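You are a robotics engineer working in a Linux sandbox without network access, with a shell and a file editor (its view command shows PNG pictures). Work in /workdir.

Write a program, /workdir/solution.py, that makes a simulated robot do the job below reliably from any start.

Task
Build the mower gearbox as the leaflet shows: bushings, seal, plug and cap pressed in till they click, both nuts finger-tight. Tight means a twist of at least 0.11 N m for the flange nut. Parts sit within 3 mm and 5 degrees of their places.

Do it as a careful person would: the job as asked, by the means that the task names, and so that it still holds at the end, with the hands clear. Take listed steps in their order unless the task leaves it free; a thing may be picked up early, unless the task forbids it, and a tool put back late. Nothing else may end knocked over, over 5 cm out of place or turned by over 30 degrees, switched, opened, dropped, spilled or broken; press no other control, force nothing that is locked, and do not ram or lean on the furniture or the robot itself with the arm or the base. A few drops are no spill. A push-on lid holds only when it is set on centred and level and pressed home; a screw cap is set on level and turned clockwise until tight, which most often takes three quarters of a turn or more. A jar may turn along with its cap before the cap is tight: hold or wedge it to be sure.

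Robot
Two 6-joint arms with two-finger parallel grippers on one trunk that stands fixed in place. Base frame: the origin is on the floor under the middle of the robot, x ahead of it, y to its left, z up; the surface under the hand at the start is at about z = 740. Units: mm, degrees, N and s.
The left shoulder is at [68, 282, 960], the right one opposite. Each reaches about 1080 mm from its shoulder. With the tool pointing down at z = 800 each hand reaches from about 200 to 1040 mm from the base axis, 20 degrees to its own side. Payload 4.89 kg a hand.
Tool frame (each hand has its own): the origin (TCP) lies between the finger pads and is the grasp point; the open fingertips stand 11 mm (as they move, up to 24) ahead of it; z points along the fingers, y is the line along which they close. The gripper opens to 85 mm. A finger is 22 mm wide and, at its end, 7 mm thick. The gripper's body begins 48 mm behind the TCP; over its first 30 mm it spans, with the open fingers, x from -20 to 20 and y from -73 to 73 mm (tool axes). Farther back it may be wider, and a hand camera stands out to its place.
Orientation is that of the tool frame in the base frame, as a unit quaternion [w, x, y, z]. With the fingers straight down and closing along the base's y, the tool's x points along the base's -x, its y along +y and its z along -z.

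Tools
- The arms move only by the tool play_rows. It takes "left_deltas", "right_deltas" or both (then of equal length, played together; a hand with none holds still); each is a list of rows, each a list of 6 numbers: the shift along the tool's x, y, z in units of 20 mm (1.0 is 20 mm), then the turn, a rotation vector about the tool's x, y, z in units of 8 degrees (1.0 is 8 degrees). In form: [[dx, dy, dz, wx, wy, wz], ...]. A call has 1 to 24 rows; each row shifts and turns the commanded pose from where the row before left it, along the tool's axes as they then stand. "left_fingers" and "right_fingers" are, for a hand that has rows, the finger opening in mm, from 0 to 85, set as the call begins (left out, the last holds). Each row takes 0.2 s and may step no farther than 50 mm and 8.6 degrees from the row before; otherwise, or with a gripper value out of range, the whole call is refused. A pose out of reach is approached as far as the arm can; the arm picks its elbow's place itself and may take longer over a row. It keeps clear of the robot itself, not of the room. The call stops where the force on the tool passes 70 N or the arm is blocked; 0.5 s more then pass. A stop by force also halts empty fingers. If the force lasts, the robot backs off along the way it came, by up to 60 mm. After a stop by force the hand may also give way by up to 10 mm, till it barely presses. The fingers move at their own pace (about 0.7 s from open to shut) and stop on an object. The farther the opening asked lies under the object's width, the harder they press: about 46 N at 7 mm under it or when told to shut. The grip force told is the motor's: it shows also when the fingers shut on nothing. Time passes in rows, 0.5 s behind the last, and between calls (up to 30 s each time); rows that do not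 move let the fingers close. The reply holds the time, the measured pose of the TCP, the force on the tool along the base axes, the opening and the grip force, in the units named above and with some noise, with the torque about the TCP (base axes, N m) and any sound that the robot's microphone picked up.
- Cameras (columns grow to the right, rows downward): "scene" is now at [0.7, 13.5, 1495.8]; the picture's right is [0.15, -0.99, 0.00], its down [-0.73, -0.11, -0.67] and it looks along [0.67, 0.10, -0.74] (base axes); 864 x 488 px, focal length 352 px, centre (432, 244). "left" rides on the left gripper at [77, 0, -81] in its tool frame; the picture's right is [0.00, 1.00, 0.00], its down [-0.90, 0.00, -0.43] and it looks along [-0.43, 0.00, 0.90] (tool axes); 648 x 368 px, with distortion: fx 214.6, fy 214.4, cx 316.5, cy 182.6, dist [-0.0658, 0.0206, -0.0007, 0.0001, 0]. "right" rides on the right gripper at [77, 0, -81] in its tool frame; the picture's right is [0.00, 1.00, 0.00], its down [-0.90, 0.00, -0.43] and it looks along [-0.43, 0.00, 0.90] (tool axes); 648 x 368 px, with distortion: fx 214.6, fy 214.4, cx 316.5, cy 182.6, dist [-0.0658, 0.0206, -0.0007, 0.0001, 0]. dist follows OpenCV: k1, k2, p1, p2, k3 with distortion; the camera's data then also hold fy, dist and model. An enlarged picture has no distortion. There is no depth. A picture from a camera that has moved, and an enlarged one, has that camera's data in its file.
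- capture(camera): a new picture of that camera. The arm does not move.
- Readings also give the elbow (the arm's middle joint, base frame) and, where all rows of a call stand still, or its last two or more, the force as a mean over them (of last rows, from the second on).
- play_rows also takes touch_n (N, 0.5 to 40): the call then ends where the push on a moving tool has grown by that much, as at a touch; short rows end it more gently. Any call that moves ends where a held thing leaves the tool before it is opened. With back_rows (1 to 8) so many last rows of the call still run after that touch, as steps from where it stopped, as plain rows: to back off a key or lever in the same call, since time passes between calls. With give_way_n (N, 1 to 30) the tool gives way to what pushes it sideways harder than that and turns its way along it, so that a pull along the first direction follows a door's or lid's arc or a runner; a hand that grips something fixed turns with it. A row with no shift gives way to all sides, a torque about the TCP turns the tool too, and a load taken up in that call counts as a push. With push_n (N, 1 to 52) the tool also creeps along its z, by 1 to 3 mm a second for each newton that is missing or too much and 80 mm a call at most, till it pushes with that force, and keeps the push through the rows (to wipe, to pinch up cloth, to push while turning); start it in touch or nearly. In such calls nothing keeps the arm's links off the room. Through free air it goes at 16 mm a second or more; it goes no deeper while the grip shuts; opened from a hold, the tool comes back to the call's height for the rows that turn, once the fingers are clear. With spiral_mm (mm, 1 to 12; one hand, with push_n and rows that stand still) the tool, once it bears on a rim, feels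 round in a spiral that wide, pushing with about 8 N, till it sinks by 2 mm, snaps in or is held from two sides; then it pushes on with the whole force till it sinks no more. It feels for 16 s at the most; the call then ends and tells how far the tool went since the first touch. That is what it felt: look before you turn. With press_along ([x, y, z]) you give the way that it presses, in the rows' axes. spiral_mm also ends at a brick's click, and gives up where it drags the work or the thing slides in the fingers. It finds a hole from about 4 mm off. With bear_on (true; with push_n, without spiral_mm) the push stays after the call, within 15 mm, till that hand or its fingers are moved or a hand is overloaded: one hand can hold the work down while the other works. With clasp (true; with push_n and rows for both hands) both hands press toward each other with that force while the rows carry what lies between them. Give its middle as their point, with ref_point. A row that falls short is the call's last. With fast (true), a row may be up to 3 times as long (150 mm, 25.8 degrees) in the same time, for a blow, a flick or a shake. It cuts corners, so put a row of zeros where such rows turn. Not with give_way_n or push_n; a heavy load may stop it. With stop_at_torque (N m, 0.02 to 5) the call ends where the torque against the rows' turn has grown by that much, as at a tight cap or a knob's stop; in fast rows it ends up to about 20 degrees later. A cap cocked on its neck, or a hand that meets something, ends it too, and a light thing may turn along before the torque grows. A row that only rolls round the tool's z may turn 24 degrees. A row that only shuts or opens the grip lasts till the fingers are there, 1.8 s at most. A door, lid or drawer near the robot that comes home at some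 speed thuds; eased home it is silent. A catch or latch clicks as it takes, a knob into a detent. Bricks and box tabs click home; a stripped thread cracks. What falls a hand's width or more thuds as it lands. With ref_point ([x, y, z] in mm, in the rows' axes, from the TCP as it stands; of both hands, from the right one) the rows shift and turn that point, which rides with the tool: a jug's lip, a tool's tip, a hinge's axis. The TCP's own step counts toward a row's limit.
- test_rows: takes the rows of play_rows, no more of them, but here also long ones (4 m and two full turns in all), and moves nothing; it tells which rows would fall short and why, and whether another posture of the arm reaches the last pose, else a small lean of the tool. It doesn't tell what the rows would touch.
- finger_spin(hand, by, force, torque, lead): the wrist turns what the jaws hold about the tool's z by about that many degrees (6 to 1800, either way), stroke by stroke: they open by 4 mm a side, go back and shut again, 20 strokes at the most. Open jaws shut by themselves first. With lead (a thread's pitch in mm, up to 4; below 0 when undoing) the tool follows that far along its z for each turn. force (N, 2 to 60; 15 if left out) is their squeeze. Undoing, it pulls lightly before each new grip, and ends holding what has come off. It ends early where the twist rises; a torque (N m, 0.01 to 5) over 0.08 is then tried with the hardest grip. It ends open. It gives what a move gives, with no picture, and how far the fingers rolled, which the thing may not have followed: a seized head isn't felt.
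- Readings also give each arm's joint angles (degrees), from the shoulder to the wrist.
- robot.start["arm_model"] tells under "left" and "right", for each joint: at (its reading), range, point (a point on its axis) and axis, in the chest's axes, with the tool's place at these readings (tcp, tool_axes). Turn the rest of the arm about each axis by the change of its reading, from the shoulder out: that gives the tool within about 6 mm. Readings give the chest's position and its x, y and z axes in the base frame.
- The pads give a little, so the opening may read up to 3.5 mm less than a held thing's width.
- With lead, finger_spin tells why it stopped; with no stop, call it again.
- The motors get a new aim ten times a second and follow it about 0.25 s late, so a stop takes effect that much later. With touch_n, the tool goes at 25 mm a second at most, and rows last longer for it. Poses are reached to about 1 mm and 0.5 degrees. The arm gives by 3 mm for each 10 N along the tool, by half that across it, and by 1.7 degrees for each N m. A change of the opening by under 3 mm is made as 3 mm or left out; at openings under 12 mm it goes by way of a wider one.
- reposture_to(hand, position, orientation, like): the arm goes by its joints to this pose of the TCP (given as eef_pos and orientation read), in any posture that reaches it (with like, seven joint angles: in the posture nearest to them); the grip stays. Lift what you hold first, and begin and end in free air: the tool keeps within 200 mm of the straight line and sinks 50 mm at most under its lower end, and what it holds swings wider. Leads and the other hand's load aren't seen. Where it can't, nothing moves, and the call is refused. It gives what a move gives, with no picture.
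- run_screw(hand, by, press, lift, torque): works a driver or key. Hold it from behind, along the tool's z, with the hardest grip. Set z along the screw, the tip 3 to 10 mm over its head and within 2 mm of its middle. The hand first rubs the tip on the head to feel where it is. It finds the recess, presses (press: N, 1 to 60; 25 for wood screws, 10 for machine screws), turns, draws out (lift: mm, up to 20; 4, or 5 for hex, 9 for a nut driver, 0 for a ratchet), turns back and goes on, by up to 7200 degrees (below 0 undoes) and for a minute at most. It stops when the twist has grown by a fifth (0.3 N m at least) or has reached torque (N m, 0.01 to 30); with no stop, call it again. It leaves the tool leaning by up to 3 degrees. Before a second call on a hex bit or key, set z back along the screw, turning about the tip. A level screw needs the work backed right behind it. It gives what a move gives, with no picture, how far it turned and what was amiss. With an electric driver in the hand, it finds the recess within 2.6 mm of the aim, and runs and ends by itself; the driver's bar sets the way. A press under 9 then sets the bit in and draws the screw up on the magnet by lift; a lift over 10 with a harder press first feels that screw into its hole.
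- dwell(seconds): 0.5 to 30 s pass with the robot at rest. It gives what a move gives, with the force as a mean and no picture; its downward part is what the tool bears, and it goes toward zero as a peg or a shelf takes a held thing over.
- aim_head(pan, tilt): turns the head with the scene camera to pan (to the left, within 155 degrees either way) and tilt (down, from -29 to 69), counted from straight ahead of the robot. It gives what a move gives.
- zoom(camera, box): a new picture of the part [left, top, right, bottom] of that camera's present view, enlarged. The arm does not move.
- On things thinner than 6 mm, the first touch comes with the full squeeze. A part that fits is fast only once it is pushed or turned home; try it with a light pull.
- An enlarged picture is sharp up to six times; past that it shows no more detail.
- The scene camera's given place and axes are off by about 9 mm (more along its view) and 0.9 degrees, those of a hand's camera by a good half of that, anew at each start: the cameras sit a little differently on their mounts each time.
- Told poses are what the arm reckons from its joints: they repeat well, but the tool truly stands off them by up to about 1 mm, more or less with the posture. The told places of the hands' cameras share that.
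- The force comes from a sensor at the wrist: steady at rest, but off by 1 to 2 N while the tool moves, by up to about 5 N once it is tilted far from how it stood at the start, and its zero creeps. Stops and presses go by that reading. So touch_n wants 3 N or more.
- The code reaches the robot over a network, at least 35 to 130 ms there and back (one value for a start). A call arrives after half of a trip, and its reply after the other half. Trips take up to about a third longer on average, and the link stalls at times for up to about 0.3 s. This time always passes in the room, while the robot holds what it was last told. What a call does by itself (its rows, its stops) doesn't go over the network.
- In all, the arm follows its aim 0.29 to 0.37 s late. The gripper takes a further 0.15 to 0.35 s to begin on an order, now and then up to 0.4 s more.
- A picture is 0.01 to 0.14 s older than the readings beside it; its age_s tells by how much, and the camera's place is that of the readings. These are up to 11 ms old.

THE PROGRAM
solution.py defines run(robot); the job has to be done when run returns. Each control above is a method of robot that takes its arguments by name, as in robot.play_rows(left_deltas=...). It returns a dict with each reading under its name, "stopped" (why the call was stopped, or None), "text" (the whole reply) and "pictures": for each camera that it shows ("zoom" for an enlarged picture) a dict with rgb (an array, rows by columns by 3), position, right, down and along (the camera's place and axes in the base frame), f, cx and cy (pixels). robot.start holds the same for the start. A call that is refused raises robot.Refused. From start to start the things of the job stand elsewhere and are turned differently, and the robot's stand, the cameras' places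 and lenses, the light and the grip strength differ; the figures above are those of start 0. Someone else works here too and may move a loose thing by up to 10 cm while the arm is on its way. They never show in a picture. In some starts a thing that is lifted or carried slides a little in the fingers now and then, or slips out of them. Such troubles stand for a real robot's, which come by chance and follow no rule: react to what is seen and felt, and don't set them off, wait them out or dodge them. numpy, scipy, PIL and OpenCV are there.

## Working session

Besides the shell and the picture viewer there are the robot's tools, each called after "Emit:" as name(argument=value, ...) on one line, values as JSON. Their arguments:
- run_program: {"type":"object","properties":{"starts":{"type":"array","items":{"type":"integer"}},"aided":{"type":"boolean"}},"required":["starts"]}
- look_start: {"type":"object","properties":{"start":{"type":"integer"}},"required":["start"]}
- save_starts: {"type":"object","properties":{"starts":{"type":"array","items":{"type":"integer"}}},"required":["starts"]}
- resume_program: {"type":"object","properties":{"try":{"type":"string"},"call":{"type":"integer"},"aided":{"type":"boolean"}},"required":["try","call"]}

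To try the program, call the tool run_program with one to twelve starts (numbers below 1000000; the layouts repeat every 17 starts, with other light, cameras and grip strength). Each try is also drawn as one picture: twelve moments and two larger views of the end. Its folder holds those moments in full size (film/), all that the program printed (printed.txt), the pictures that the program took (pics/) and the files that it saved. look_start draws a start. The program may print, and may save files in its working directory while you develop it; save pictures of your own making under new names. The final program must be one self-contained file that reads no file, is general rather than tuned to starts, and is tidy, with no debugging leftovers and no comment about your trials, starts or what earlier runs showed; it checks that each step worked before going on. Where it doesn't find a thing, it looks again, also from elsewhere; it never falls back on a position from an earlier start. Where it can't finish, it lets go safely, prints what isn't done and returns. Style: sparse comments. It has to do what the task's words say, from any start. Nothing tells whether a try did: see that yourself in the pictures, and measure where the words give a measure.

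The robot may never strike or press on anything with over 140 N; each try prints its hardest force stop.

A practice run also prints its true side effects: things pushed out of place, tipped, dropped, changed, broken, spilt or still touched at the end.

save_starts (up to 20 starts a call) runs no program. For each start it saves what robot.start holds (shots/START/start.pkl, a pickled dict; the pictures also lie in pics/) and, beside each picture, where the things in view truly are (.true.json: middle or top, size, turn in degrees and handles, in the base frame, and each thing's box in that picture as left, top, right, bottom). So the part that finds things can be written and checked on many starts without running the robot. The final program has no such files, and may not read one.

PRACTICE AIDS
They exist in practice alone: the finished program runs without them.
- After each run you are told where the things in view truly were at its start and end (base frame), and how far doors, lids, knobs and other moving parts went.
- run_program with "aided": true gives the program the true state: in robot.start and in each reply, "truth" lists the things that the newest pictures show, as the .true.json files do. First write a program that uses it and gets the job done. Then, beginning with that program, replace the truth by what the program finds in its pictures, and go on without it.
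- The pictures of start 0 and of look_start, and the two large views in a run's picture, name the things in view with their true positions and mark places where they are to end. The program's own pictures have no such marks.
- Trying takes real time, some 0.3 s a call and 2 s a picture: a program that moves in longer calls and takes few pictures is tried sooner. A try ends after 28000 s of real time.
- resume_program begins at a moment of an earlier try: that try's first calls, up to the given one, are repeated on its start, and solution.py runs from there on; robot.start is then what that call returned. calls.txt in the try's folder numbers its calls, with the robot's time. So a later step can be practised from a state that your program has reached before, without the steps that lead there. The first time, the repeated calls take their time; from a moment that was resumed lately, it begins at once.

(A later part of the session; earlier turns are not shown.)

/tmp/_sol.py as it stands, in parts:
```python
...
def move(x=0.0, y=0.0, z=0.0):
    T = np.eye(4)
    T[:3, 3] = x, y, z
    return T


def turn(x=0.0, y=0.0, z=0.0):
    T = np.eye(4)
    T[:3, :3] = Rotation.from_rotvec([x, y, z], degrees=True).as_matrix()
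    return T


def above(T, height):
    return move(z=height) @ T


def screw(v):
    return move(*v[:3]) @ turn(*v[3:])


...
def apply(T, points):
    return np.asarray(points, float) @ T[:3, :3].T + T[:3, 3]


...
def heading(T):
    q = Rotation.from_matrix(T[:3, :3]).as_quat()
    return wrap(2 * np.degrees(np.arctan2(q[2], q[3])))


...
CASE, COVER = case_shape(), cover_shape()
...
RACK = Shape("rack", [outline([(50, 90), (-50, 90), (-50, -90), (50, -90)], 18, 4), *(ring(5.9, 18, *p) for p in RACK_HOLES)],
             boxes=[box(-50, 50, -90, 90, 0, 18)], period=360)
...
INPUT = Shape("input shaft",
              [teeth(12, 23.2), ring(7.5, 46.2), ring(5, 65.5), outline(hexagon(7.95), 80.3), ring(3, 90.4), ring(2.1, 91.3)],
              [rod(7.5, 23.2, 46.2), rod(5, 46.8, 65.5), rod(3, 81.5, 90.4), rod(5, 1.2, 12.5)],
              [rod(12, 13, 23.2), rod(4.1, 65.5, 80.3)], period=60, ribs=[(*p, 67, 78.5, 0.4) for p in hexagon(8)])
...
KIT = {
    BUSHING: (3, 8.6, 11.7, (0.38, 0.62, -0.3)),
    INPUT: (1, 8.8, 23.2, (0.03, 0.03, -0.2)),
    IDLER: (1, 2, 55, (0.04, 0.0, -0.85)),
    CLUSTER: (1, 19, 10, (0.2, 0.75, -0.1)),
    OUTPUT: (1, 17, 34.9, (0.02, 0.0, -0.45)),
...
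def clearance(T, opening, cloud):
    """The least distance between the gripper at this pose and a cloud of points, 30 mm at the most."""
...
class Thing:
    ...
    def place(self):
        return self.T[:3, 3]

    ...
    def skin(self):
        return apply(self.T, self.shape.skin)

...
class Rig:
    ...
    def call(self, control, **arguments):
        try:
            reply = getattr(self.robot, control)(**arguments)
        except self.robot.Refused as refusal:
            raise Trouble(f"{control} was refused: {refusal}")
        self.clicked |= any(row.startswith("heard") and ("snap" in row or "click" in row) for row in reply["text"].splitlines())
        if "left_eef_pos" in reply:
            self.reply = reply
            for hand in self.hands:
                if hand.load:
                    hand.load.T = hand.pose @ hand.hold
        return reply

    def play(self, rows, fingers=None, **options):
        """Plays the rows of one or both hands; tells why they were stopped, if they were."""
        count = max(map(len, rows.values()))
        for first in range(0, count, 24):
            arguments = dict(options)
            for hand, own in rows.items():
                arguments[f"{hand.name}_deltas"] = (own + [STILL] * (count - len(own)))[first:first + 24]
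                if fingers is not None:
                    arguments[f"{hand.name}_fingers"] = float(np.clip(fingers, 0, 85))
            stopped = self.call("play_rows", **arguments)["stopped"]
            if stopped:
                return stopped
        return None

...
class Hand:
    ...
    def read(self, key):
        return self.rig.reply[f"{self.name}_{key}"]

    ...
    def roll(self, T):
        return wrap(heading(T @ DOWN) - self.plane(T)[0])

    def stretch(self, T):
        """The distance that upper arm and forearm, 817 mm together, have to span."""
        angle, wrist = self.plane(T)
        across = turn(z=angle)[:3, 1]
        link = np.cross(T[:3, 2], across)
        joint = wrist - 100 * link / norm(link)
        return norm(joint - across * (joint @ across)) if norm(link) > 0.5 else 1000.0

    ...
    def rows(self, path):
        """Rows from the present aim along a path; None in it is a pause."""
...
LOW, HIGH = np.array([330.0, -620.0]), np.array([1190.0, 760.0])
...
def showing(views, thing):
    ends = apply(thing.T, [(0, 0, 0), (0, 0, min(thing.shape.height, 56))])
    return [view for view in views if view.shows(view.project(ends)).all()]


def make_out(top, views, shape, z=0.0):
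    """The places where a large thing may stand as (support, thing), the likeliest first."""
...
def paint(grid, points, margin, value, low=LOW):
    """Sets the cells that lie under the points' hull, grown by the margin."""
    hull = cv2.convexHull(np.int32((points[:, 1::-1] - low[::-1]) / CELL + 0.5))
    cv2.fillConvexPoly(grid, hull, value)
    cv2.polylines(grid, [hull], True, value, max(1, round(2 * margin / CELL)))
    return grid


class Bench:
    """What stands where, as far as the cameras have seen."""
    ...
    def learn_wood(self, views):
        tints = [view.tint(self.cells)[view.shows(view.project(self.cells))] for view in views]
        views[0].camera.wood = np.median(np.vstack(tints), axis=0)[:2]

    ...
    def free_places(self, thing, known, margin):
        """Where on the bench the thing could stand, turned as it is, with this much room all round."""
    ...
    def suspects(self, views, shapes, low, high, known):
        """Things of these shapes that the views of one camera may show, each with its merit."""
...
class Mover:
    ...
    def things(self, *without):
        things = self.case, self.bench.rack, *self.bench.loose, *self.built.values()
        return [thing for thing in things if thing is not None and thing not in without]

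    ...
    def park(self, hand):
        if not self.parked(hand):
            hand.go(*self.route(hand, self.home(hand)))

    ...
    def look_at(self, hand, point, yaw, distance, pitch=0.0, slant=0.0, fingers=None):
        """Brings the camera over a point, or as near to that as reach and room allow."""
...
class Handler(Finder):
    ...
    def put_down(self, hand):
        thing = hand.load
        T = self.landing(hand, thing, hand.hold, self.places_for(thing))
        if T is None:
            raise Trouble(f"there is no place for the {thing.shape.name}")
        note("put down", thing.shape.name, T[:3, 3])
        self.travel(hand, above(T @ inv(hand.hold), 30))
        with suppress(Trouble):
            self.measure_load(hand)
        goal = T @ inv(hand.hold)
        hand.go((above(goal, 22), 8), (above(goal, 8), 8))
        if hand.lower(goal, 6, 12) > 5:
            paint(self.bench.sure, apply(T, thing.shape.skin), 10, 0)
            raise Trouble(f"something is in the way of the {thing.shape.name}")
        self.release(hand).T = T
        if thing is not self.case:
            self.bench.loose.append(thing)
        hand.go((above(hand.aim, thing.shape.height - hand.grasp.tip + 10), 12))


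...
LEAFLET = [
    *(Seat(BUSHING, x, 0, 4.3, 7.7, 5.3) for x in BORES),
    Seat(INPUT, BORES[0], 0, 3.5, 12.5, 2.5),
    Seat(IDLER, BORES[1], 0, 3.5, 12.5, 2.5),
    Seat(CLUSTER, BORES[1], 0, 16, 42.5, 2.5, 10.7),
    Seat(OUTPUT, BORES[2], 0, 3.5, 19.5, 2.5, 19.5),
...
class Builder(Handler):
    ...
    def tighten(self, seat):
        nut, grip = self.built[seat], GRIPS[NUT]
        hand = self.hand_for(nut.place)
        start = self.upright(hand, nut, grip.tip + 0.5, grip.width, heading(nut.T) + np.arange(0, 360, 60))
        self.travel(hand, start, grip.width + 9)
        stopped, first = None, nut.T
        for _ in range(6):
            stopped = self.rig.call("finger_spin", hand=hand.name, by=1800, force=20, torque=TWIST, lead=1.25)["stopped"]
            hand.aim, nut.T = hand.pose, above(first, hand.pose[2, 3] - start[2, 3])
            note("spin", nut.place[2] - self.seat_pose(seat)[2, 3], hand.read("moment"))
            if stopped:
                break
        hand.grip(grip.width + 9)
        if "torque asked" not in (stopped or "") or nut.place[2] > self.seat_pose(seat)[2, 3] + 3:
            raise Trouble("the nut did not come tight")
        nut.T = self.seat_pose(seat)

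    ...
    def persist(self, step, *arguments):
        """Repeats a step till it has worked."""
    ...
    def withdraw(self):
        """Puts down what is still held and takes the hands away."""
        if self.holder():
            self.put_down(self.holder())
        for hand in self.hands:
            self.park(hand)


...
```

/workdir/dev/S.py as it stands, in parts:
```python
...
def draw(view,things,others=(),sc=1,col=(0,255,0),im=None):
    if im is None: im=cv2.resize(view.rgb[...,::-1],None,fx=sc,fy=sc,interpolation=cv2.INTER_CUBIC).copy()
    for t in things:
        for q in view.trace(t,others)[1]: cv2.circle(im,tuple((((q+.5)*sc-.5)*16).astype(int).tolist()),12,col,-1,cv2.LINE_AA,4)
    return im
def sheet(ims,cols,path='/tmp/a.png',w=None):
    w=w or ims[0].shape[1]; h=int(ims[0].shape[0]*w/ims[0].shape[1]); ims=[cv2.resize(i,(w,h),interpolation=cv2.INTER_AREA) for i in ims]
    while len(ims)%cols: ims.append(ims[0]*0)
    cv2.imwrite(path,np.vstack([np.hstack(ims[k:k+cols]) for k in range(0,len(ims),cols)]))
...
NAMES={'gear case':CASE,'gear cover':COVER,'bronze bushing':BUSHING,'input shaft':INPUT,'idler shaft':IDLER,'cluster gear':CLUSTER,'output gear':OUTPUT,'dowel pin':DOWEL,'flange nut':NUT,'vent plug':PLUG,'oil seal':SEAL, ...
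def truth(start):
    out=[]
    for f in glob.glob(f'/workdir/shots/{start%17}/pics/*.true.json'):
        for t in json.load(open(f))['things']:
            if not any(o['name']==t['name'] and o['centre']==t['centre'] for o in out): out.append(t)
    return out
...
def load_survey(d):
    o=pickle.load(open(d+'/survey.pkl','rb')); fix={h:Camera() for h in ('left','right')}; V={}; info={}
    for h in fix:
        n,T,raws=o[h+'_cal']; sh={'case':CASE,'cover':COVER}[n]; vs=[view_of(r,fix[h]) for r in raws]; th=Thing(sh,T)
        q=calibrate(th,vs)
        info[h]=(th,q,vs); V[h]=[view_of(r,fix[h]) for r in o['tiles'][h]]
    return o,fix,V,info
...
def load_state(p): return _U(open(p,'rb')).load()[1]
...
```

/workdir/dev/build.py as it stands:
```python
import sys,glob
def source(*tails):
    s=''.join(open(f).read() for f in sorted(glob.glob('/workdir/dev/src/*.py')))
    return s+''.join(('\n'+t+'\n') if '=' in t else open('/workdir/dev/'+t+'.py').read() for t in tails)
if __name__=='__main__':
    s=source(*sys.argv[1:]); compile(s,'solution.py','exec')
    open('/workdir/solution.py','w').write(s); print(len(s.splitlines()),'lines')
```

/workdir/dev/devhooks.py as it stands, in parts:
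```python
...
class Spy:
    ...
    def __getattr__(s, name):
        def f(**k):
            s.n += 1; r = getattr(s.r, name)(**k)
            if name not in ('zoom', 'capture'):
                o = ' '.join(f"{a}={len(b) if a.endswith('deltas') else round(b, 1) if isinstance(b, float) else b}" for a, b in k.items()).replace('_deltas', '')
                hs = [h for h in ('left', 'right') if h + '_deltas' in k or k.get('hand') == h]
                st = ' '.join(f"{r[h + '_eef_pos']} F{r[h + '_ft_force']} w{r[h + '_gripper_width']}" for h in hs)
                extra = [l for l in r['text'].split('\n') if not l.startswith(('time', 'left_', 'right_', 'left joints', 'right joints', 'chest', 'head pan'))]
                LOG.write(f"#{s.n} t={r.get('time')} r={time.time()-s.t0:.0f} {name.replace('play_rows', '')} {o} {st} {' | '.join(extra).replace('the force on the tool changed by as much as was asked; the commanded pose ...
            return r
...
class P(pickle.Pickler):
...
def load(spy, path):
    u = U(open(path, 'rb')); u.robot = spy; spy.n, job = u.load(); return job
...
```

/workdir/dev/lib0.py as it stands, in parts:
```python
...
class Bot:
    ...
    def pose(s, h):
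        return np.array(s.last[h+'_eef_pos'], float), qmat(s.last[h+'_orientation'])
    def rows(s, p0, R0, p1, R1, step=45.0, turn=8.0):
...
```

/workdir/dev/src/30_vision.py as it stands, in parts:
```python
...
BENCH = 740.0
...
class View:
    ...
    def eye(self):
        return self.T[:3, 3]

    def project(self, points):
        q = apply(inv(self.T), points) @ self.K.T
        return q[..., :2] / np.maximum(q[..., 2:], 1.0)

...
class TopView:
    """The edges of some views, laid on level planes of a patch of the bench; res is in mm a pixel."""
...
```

```bash
cd /workdir; ls runs; cat > /tmp/t6.py <<'E'
exec(open('/workdir/dev/S.py').read())
class J(Builder):
    def __init__(s,job): s.__dict__.update(job.__dict__); s.bench=Bench(); s.case=None; s.built={}; s.doubt=None; s.done=[]
base=load_state('runs/013_start7/state_0.pkl')
d=glob.glob('runs/009_start10')[0]
s=10; o,fix,V,info=load_survey(d); tr=truth(s); job=J(base); B=job.bench
groups=list(V.values()); views=sum(groups,[])
top=TopView(views,LOW,HIGH,3.,BENCH); f=[make_out(top,views,sh) for sh in (CASE,COVER,RACK)]
job.case,B.loose,B.rack=f[0][0][1],[f[1][0][1]],f[2][0][1]
for g in groups: B.learn_wood(g)
t=[u for u in tr if u['name']=='input shaft'][0]; print(t, B.rack.place, heading(B.rack.T))
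th=Thing(INPUT,move(*t['centre'][:2],746))
ims=[]
for h,vs in V.items():
    print(h,[v.eye.round().tolist() for v in vs])
    for v in vs:
        print(h, v.project(apply(th.T,[(0,0,0),(0,0,56),(0,0,91)])).round().tolist(), v.rgb.shape)
    for v in showing(vs,th): ims.append(draw(v,[th]))
    print(sorted([(round(m,2),x.place.round().tolist()) for m,x in B.suspects(vs,[INPUT],LOW,HIGH,[job.case])],reverse=True)[:5])
if ims: sheet(ims,2)
E
python3 /tmp/t6.py
```

```text
001_start0
003_start0
004_start5
004_start7
005_start1
005_start2
005_start3
005_start4
005_start6
005_start8
006_start5
006_start7
007_start5
008_start10
008_start8
009_start0
009_start1
009_start10
009_start12
009_start2
009_start3
009_start4
009_start8
010_start5
010_start7
011_start5
011_start7
012_start7
013_start7
014_start7
015_start7
016_start7
017_start7
{'name': 'input shaft', 'centre': [1060.0, 240.0, 786.0], 'size': [27.0, 27.0, 91.0], 'yaw': -44.0, 'tilt': 0, 'foot_top_z': [740.0, 831.0], 'box': [320, 167, 329, 187]} [898.65 214.71 740.  ] -0.009107139060205327
left [[413.0, 461.0, 1043.0], [582.0, 461.0, 1043.0], [753.0, 460.0, 1043.0], [862.0, 459.0, 1026.0], [863.0, 215.0, 1026.0], [752.0, 201.0, 1043.0], [585.0, 201.0, 1043.0], [413.0, 202.0, 1043.0]]
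left [[158.0, 694.0], [141.0, 751.0], [128.0, 793.0]] (372, 648, 3)
left [[129.0, 611.0], [106.0, 668.0], [89.0, 711.0]] (372, 648, 3)
left [[91.0, 496.0], [58.0, 549.0], [32.0, 590.0]] (372, 648, 3)
left [[51.0, 335.0], [11.0, 382.0], [-20.0, 420.0]] (372, 648, 3)
left [[368.0, 329.0], [373.0, 377.0], [376.0, 414.0]] (372, 648, 3)
left [[370.0, 496.0], [377.0, 549.0], [382.0, 590.0]] (372, 648, 3)
left [[366.0, 610.0], [370.0, 667.0], [374.0, 711.0]] (372, 648, 3)
left [[362.0, 692.0], [366.0, 749.0], [368.0, 791.0]] (372, 648, 3)
[(np.float64(0.58), [757.0, 452.0, 741.0]), (np.float64(0.24), [1017.0, 198.0, 741.0]), (np.float64(0.19), [777.0, 112.0, 741.0]), (np.float64(0.18), [807.0, 451.0, 741.0]), (np.float64(0.15), [809.0, 147.0, 741.0])]
right [[416.0, -62.0, 1045.0], [585.0, -61.0, 1046.0], [756.0, -61.0, 1045.0], [831.0, -98.0, 1011.0], [863.0, -327.0, 1025.0], [755.0, -321.0, 1046.0], [586.0, -321.0, 1045.0], [415.0, -321.0, 1045.0]]
right [[562.0, 702.0], [586.0, 761.0], [604.0, 804.0]] (372, 648, 3)
right [[601.0, 617.0], [634.0, 675.0], [659.0, 719.0]] (372, 648, 3)
right [[651.0, 500.0], [698.0, 553.0], [736.0, 595.0]] (372, 648, 3)
right [[671.0, 299.0], [718.0, 341.0], [752.0, 372.0]] (372, 648, 3)
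right [[1017.0, 325.0], [1120.0, 370.0], [1200.0, 405.0]] (372, 648, 3)
right [[933.0, 498.0], [1022.0, 551.0], [1092.0, 593.0]] (372, 648, 3)
right [[834.0, 618.0], [895.0, 676.0], [942.0, 720.0]] (372, 648, 3)
right [[765.0, 702.0], [810.0, 760.0], [843.0, 803.0]] (372, 648, 3)
[(np.float64(0.47), [810.0, 115.0, 739.0]), (np.float64(0.35), [762.0, -3.0, 739.0]), (np.float64(0.24), [794.0, -309.0, 739.0]), (np.float64(0.18), [807.0, -59.0, 739.0]), (np.float64(0.12), [712.0, -53.0, 739.0])]
```

```bash
cd /workdir; ls shots | head -30; cat > /tmp/t7.py <<'E'
exec(open('/workdir/dev/S.py').read())
for s in range(17):
    tr=truth(s); P=np.array([t['centre'] for t in tr])
    print(s,len(tr),P.min(0)[:2],P.max(0)[:2],[(t['name'],t['centre'][:2]) for t in tr if t['centre'][0]>980])
print(sorted({t['name'] for s in range(17) for t in truth(s)}))
print(truth(3))
E
python3 /tmp/t7.py; ls /tmp/bench*.pkl; ls /workdir/dev
```

```text
0
1
10
11
12
13
14
15
16
2
3
4
5
6
7
8
9
0 16 [ 502. -200.] [826. 539.] []
1 16 [ 612. -255.] [940. 521.] []
2 16 [ 522. -288.] [985. 363.] [('bronze bushing', [985.0, 271.0])]
3 16 [ 608. -215.] [925. 491.] []
4 16 [ 465. -365.] [889. 314.] []
5 16 [ 463. -315.] [876. 394.] []
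6 16 [ 425. -206.] [787. 485.] []
7 16 [ 501. -285.] [843. 498.] []
8 16 [ 586. -106.] [993. 447.] [('input shaft', [990.0, 301.0]), ('bronze bushing', [993.0, 216.0])]
9 16 [ 429. -377.] [790. 362.] []
10 16 [ 619. -342.] [1060.  374.] [('input shaft', [1060.0, 240.0])]
11 16 [ 470. -261.] [825. 432.] []
12 16 [ 582. -371.] [998. 423.] [('bronze bushing', [998.0, 228.0])]
13 16 [ 522. -119.] [807. 521.] []
14 16 [ 555. -346.] [937. 314.] []
15 16 [ 562. -367.] [913. 213.] []
16 16 [ 495. -227.] [839. 438.] []
['bronze bushing', 'cluster gear', 'dowel pin', 'drive pulley', 'flange nut', 'gear case', 'gear cover', 'idler shaft', 'input shaft', 'oil seal', 'output gear', 'push cap', 'vent plug']
[{'name': 'gear case', 'centre': [608.0, 101.0, 775.0], 'size': [175.0, 76.0, 71.0], 'yaw': -3.0, 'tilt': 0, 'foot_top_z': [740.0, 811.0], 'box': [417, 234, 455, 295]}, {'name': 'input shaft', 'centre': [907.0, 491.0, 786.0], 'size': [27.0, 27.0, 91.0], 'yaw': -28.0, 'tilt': 0, 'foot_top_z': [740.0, 831.0], 'box': [338, 172, 347, 194]}, {'name': 'idler shaft', 'centre': [875.0, 365.0, 773.0], 'size': [10.0, 10.0, 55.0], 'yaw': -90.0, 'tilt': 0, 'foot_top_z': [746.0, 801.0]}, {'name': 'cluster gear', 'centre': [738.0, -52.0, 756.0], 'size': [55.0, 55.0, 32.0], 'yaw': -171.0, 'tilt': 0, 'foot_top_z': [740.0, 772.0], 'box': [482, 233, 500, 249]}, {'name': 'output gear', 'centre': [798.0, 82.0, 784.0], 'size': [55.0, 55.0, 88.0], 'yaw': 149.0, 'tilt': 0, 'foot_top_z': [740.0, 828.0], 'box': [443, 204, 460, 226]}, {'name': 'dowel pin', 'centre': [865.0, 242.0, 750.0], 'size': [10.0, 10.0, 21.0], 'yaw': -105.0, 'tilt': 0, 'foot_top_z': [740.0, 761.0]}, {'name': 'dowel pin', 'centre': [925.0, 87.0, 750.0], 'size': [10.0, 10.0, 21.0], 'yaw': -58.0, 'tilt': 0, 'foot_top_z': [740.0, 761.0]},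 {'name': 'gear cover', 'centre': [840.0, -126.0, 762.0], 'size': [175.0, 76.0, 45.0], 'yaw': 81.0, 'tilt': 0, 'foot_top_z': [740.0, 785.0], 'box': [487, 204, 544, 237]}, {'name': 'drive pulley', 'centre': [734.0, 296.0, 747.0], 'size': [48.0, 48.0, 15.0], 'yaw': 45.0, 'tilt': 0, 'foot_top_z': [740.0, 755.0], 'box': [375, 223, 391, 237]}, {'name': 'bronze bushing', 'centre': [654.0, 448.0, 746.0], 'size': [22.0, 22.0, 12.0], 'yaw': 37.0, 'tilt': 0, 'foot_top_z': [740.0, 752.0], 'box': [326, 238, 333, 245]}, {'name': 'bronze bushing', 'centre': [728.0, 179.0, 746.0], 'size': [22.0, 22.0, 12.0], 'yaw': -73.0, 'tilt': 0, 'foot_top_z': [740.0, 752.0], 'box': [415, 232, 422, 238]}, {'name': 'bronze bushing', 'centre': [734.0, 435.0, 746.0], 'size': [22.0, 22.0, 12.0], 'yaw': -145.0, 'tilt': 0, 'foot_top_z': [740.0, 752.0], 'box': [339, 222, 346, 228]}, {'name': 'flange nut', 'centre': [877.0, 102.0, 746.0], 'size': [18.0, 18.0, 12.0], 'yaw': 69.0, 'tilt': 0, 'foot_top_z': [740.0, 752.0]}, {'name': 'flange nut', 'centre': [671.0, -131.0, 746.0], 'size': [18.0, 18.0, 12.0], 'yaw': -66.0, 'tilt': 0, 'foot_top_z': [740.0, 752.0], 'box': [514, 257, 520, 264]}, {'name': 'oil seal', 'centre': [859.0, 179.0, 744.0], 'size': [24.0, 24.0, 8.0], 'yaw': -130.0, 'tilt': 0, 'foot_top_z': [740.0, 748.0], 'box': [422, 206, 429, 212]}, {'name': 'vent plug', 'centre': [742.0, -215.0, 749.0], 'size': [16.0, 16.0, 18.0], 'yaw': -38.0, 'tilt': 0, 'foot_top_z': [740.0, 758.0], 'box': [542, 243, 548, 249]}]
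/tmp/bench0.pkl
/tmp/bench1.pkl
/tmp/bench10.pkl
/tmp/bench12.pkl
/tmp/bench2.pkl
/tmp/bench3.pkl
/tmp/bench4.pkl
/tmp/bench8.pkl
S.py
build.py
devhooks.py
fitcase.py
fitparts.py
lib0.py
meas.py
mos.py
src
src_draft
sub.py
tail_phys.py
tail_run.py
tail_survey.py
tail_x.py
```

```bash
cd /workdir; cat > dev/dry.py <<'E'
"""Dry run of the planner: no pictures, no physics."""
exec(open('/workdir/dev/S.py').read())
import os
VERB=False; LOGS=[]
def note(*a):
    LOGS.append(a)
    if VERB: print('     ',*[round(x,1) if isinstance(x,float) else x for x in a])
class Fake:
    class Refused(Exception): pass
    def __init__(s,n):
        s.start=pickle.load(open(f'/workdir/shots/{n}/start.pkl','rb')); s.t=0; s.obj={}; s.calls=0; s.state=dict(s.start); s.job=None; s.worst=[]; s.pics=0
    def pose(s,h):
        T=move(*s.state[h+'_eef_pos']); T[:3,:3]=Rotation.from_quat(np.roll(s.state[h+'_orientation'],-1)).as_matrix(); return T
    def set(s,h,T): s.state[h+'_eef_pos']=T[:3,3].tolist(); s.state[h+'_orientation']=np.roll(Rotation.from_matrix(T[:3,:3]).as_quat(),1).tolist()
    def reply(s,stopped=None): s.calls+=1; s.t+=.62; return dict(s.state,text='heard: snap',stopped=stopped)
    def play_rows(s,**k):
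        for hand in s.job.hands:
            h=hand.name
            if h+'_fingers' in k:
                w=k[h+'_fingers']; o=s.obj.get(h,0)
                if w>o+1: s.obj[h]=o=0
                s.state[h+'_gripper_width']=max(w,o)
            T=s.pose(h)
            for r in k.get(h+'_deltas',[]):
                v=np.array(r)*[20,20,20,8,8,8]; assert norm(v[:3])<=50 and norm(v[3:])<=8.6,v
                T=T@screw(v)
                if norm(v)>0: s.watch(hand,T)
            s.set(h,T)
        s.t+=.2*max(len(k.get(h+'_deltas',[])) for h in('left','right'))
        return s.reply()
    def watch(s,hand,T):
        job=s.job; p=T[:3,3]
        if hand.stretch(T)>812 or hand.stretch(T)<230 or abs(hand.roll(T))>172: s.worst.append(('reach',round(hand.stretch(T)),round(hand.roll(T)),s.tag))
        if job.case is None: return
        others=[t for t in job.things(hand.load,*job.near)]
        cloud=np.vstack([s.leaflet]+[t.skin() for t in others if norm(t.place[:2]-p[:2])<330])
        c=clearance(T,s.state[hand.name+'_gripper_width'],cloud)
        if c<0.4: s.worst.append(('hit',round(c,1),s.tag,p.round().tolist()))
        if hand.load:
            L=T@hand.hold; q=apply(inv(L),cloud); sh=hand.load.shape
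            if sh in KIT and norm(L[:2,3]-job.case.place[:2])>95 and ((norm(q[:,:2],axis=1)<sh.radius+2)&(q[:,2]>-3)&(q[:,2]<sh.height)).any(): s.worst.append(('load',s.tag,p.round().tolist()))
    def finger_spin(s,hand,**k): T=s.pose(hand); s.set(hand,above(T,-2)); s.t+=150; return s.reply('torque asked')
class NoView:
    blockers=[]
class Dry(Builder):
    near=()
    def inspect(s,hand,thing,yaw,fingers=None):
        s.look_at(hand,apply(thing.T,(0,0,min(thing.shape.height,50))),yaw,235,0,6*(thing.shape not in KIT),fingers); s.rig.robot.obj[hand.name]=0
    def measure_gearbox(s,hand): pass
    def measure_load(s,hand): pass
    def take(s,plan):
        s.near=(plan.thing,); s.want=plan.grip.width; super().take(plan); s.want=0; s.near=()
    def put_down(s,hand): s.near=(hand.load,); super().put_down(hand); s.near=()
    def insert(s,hand,seat): s.near=(hand.load,); super().insert(hand,seat)
    def look_again(s,e): note('look again'); s.doubt=None
_grip=Hand.grip
def grip(h,o):
    job=h.rig.robot.job
    if getattr(job,'want',0) and o<job.want: h.rig.robot.obj[h.name]=job.want
    _grip(h,o)
Hand.grip=grip
def lower(h,goal,force,beyond=6,step=3): h.rig.play({h:h.rows([(goal,step),None,None])}); h.rig.robot.t+=.6; return 0.
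Hand.lower=lower
def snap(h,*a): h.rig.robot.t+=.3; h.rig.robot.pics+=1; return NoView()
Hand.snap=snap
def fit(*a,**k): return 1
def fit_best(*a,**k): return 1
def phases(t): return []
def world(n,job):
    B=job.bench; tr=truth(n); byname={s.name:s for s in (CASE,COVER,*KIT)}
    idler=[t for t in tr if t['name']=='idler shaft'][0]['centre']
    leaf=np.array([(idler[0]+105+s*.5,idler[1]+y,740+s*.866) for s in range(0,298,8) for y in range(-105,106,8)])
    job.rig.robot.leaflet=leaf
    if os.path.exists(f'/tmp/bench{n}.pkl'):
        cT,loose,rT,B.covered,B.wood,B.sure,B.strangers=pickle.load(open(f'/tmp/bench{n}.pkl','rb'))
        job.case=Thing(CASE,cT); B.loose=[Thing(byname[a],T) for a,T in loose]; B.rack=Thing(RACK,rT)
        if n==10:
            [t for t in B.loose if t.shape is INPUT][0].T=move(1060,240,740)
            B.strangers=B.strangers[norm(B.strangers[:,:2]-(1060,240),axis=1)>1]
    else:
        for t in tr:
            th=Thing(NAMES[t['name']],move(*t['centre'][:2],t['foot_top_z'][0])@turn(z=t['yaw']))
            if th.shape is CASE: job.case=th
            else: B.loose.append(th)
        B.rack=Thing(RACK,move(idler[0]-25,idler[1],740)); B.strangers=leaf
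        paint(B.sure,np.vstack([t.skin() for t in job.things()]),60,1); paint(B.covered,leaf,2,1)
        for sh in KIT:
            if sum(t.shape is sh for t in B.loose)<KIT[sh][0]:
                th=Thing(sh,move(700,0,740)); P=B.free_places(th,job.things(),30); th.T=move(*P[len(P)//2]); B.loose.append(th)
    for t in job.things(): t.T=above(t.T,(746 if t.place[2]>743.5 else 740)-t.place[2])
def dry(n):
    LOGS.clear(); r=Fake(n); job=r.job=Dry(r); world(n,job); t0=time.time(); r.tag='case'
    try:
        for h in job.hands: job.park(h)
        job.persist(job.bring_case)
        for seat in LEAFLET:
            r.tag=seat.shape.name; job.persist(job.install,seat)
        job.withdraw()
    except Trouble as t: print('STOP',r.tag,t)
    w={}
    for x in r.worst: w.setdefault((x[0],[y for y in x if isinstance(y,str)][1]),x)
    print(n,'sim %.0f s, calls %d, pics %d, cpu %.0f'%(r.t,r.calls,r.pics,time.time()-t0),'burden',[a[1] for a in LOGS if a[0]=='burden'],
      'down',[(a[1],a[2][:2].round().tolist()) for a in LOGS if a[0]=='put down'],'pitched',[(a[1],a[5]) for a in LOGS if a[0]=='plan' and a[5]],'trouble',[str(a[1]) for a in LOGS if a[0]=='TROUBLE'][:3],list(w.values()))
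    return job
if __name__=='__main__':
    VERB='-v' in sys.argv
    for n in [int(a) for a in sys.argv[1:] if a!='-v'] or range(17): dry(n)
E
time python3 dev/dry.py 2>&1 | cut -c1-900
```

```text
0 sim 747 s, calls 200, pics 27, cpu 11 burden [array([0.3, 0. ])] down [] pitched [] trouble [] []
1 sim 728 s, calls 205, pics 28, cpu 12 burden [array([1.5, 1.5])] down [('cover', [702.0, -104.0])] pitched [('output gear', -12), ('flange nut', -12), ('oil seal', -12)] trouble [] []
2 sim 770 s, calls 209, pics 28, cpu 12 burden [array([115. ,   0.6])] down [('case', [594.0, -8.0])] pitched [('bushing', -12)] trouble [] [('hit', -0.6, 'bushing', [983.0, 271.0, 805.0]), ('load', 'bushing', [983.0, 271.0, 800.0])]
3 sim 732 s, calls 200, pics 27, cpu 9 burden [array([0.3, 0.3])] down [] pitched [('dowel pin', -12)] trouble [] [('hit', -0.2, 'dowel pin', [523.0, 79.0, 789.0])]
4 sim 721 s, calls 196, pics 27, cpu 13 burden [array([0.3, 0.3])] down [] pitched [('dowel pin', -12)] trouble [] [('hit', 0.1, 'dowel pin', [664.0, 44.0, 789.0])]
5 sim 736 s, calls 199, pics 27, cpu 11 burden [array([0., 0.])] down [] pitched [] trouble [] []
6 sim 726 s, calls 198, pics 27, cpu 8 burden [array([0., 0.])] down [] pitched [] trouble [] []
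7 sim 735 s, calls 198, pics 27, cpu 9 burden [array([0., 0.])] down [] pitched [] trouble [] []
8 sim 759 s, calls 217, pics 29, cpu 10 burden [array([115. ,   0.9])] down [('case', [654.0, 184.0]), ('cover', [762.0, -8.0])] pitched [('bushing', -24), ('input shaft', -12), ('cover', -24)] trouble [] []
9 sim 741 s, calls 202, pics 27, cpu 9 burden [array([0., 0.])] down [] pitched [] trouble [] []
10 sim 766 s, calls 208, pics 28, cpu 10 burden [array([115. ,   1.9])] down [('case', [642.0, 52.0])] pitched [('case', -24), ('input shaft', -36), ('flange nut', -12)] trouble [] [('hit', -0.2, 'input shaft', [1046.0, 244.0, 821.0]), ('load', 'input shaft', [1046.0, 244.0, 821.0])]
11 sim 727 s, calls 198, pics 27, cpu 9 burden [array([0., 0.])] down [] pitched [] trouble [] []
12 sim 749 s, calls 198, pics 27, cpu 10 burden [array([4.1, 2.1])] down [] pitched [('bushing', -12), ('bushing', -24), ('output gear', -24), ('dowel pin', -12)] trouble [] [('hit', -0.2, 'dowel pin', [709.0, -12.0, 789.0])]
13 sim 716 s, calls 196, pics 27, cpu 9 burden [array([0., 0.])] down [] pitched [] trouble [] []
14 sim 775 s, calls 212, pics 28, cpu 12 burden [array([115. ,   4.3])] down [('case', [714.0, 112.0])] pitched [('case', -12), ('vent plug', -12)] trouble [] [('hit', -0.3, 'vent plug', [716.0, 118.0, 834.0])]
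15 sim 721 s, calls 199, pics 27, cpu 10 burden [array([0.3, 0.3])] down [] pitched [] trouble [] []
16 sim 746 s, calls 201, pics 27, cpu 11 burden [array([0., 0.])] down [] pitched [] trouble [] []
real	2m55.000s
user	2m51.768s
sys	0m2.634s
```

```bash
cd /workdir; df -h /workdir | tail -1; du -sh runs; free -m; python3 dev/build.py devhooks tail_run
```

```text
/dev/vda        252G  2.2G   79G   3% /
708M	runs
               total        used        free      shared  buff/cache   available
Mem:            3984         337        3464          13         403        3647
Swap:              0           0           0
1697 lines
```

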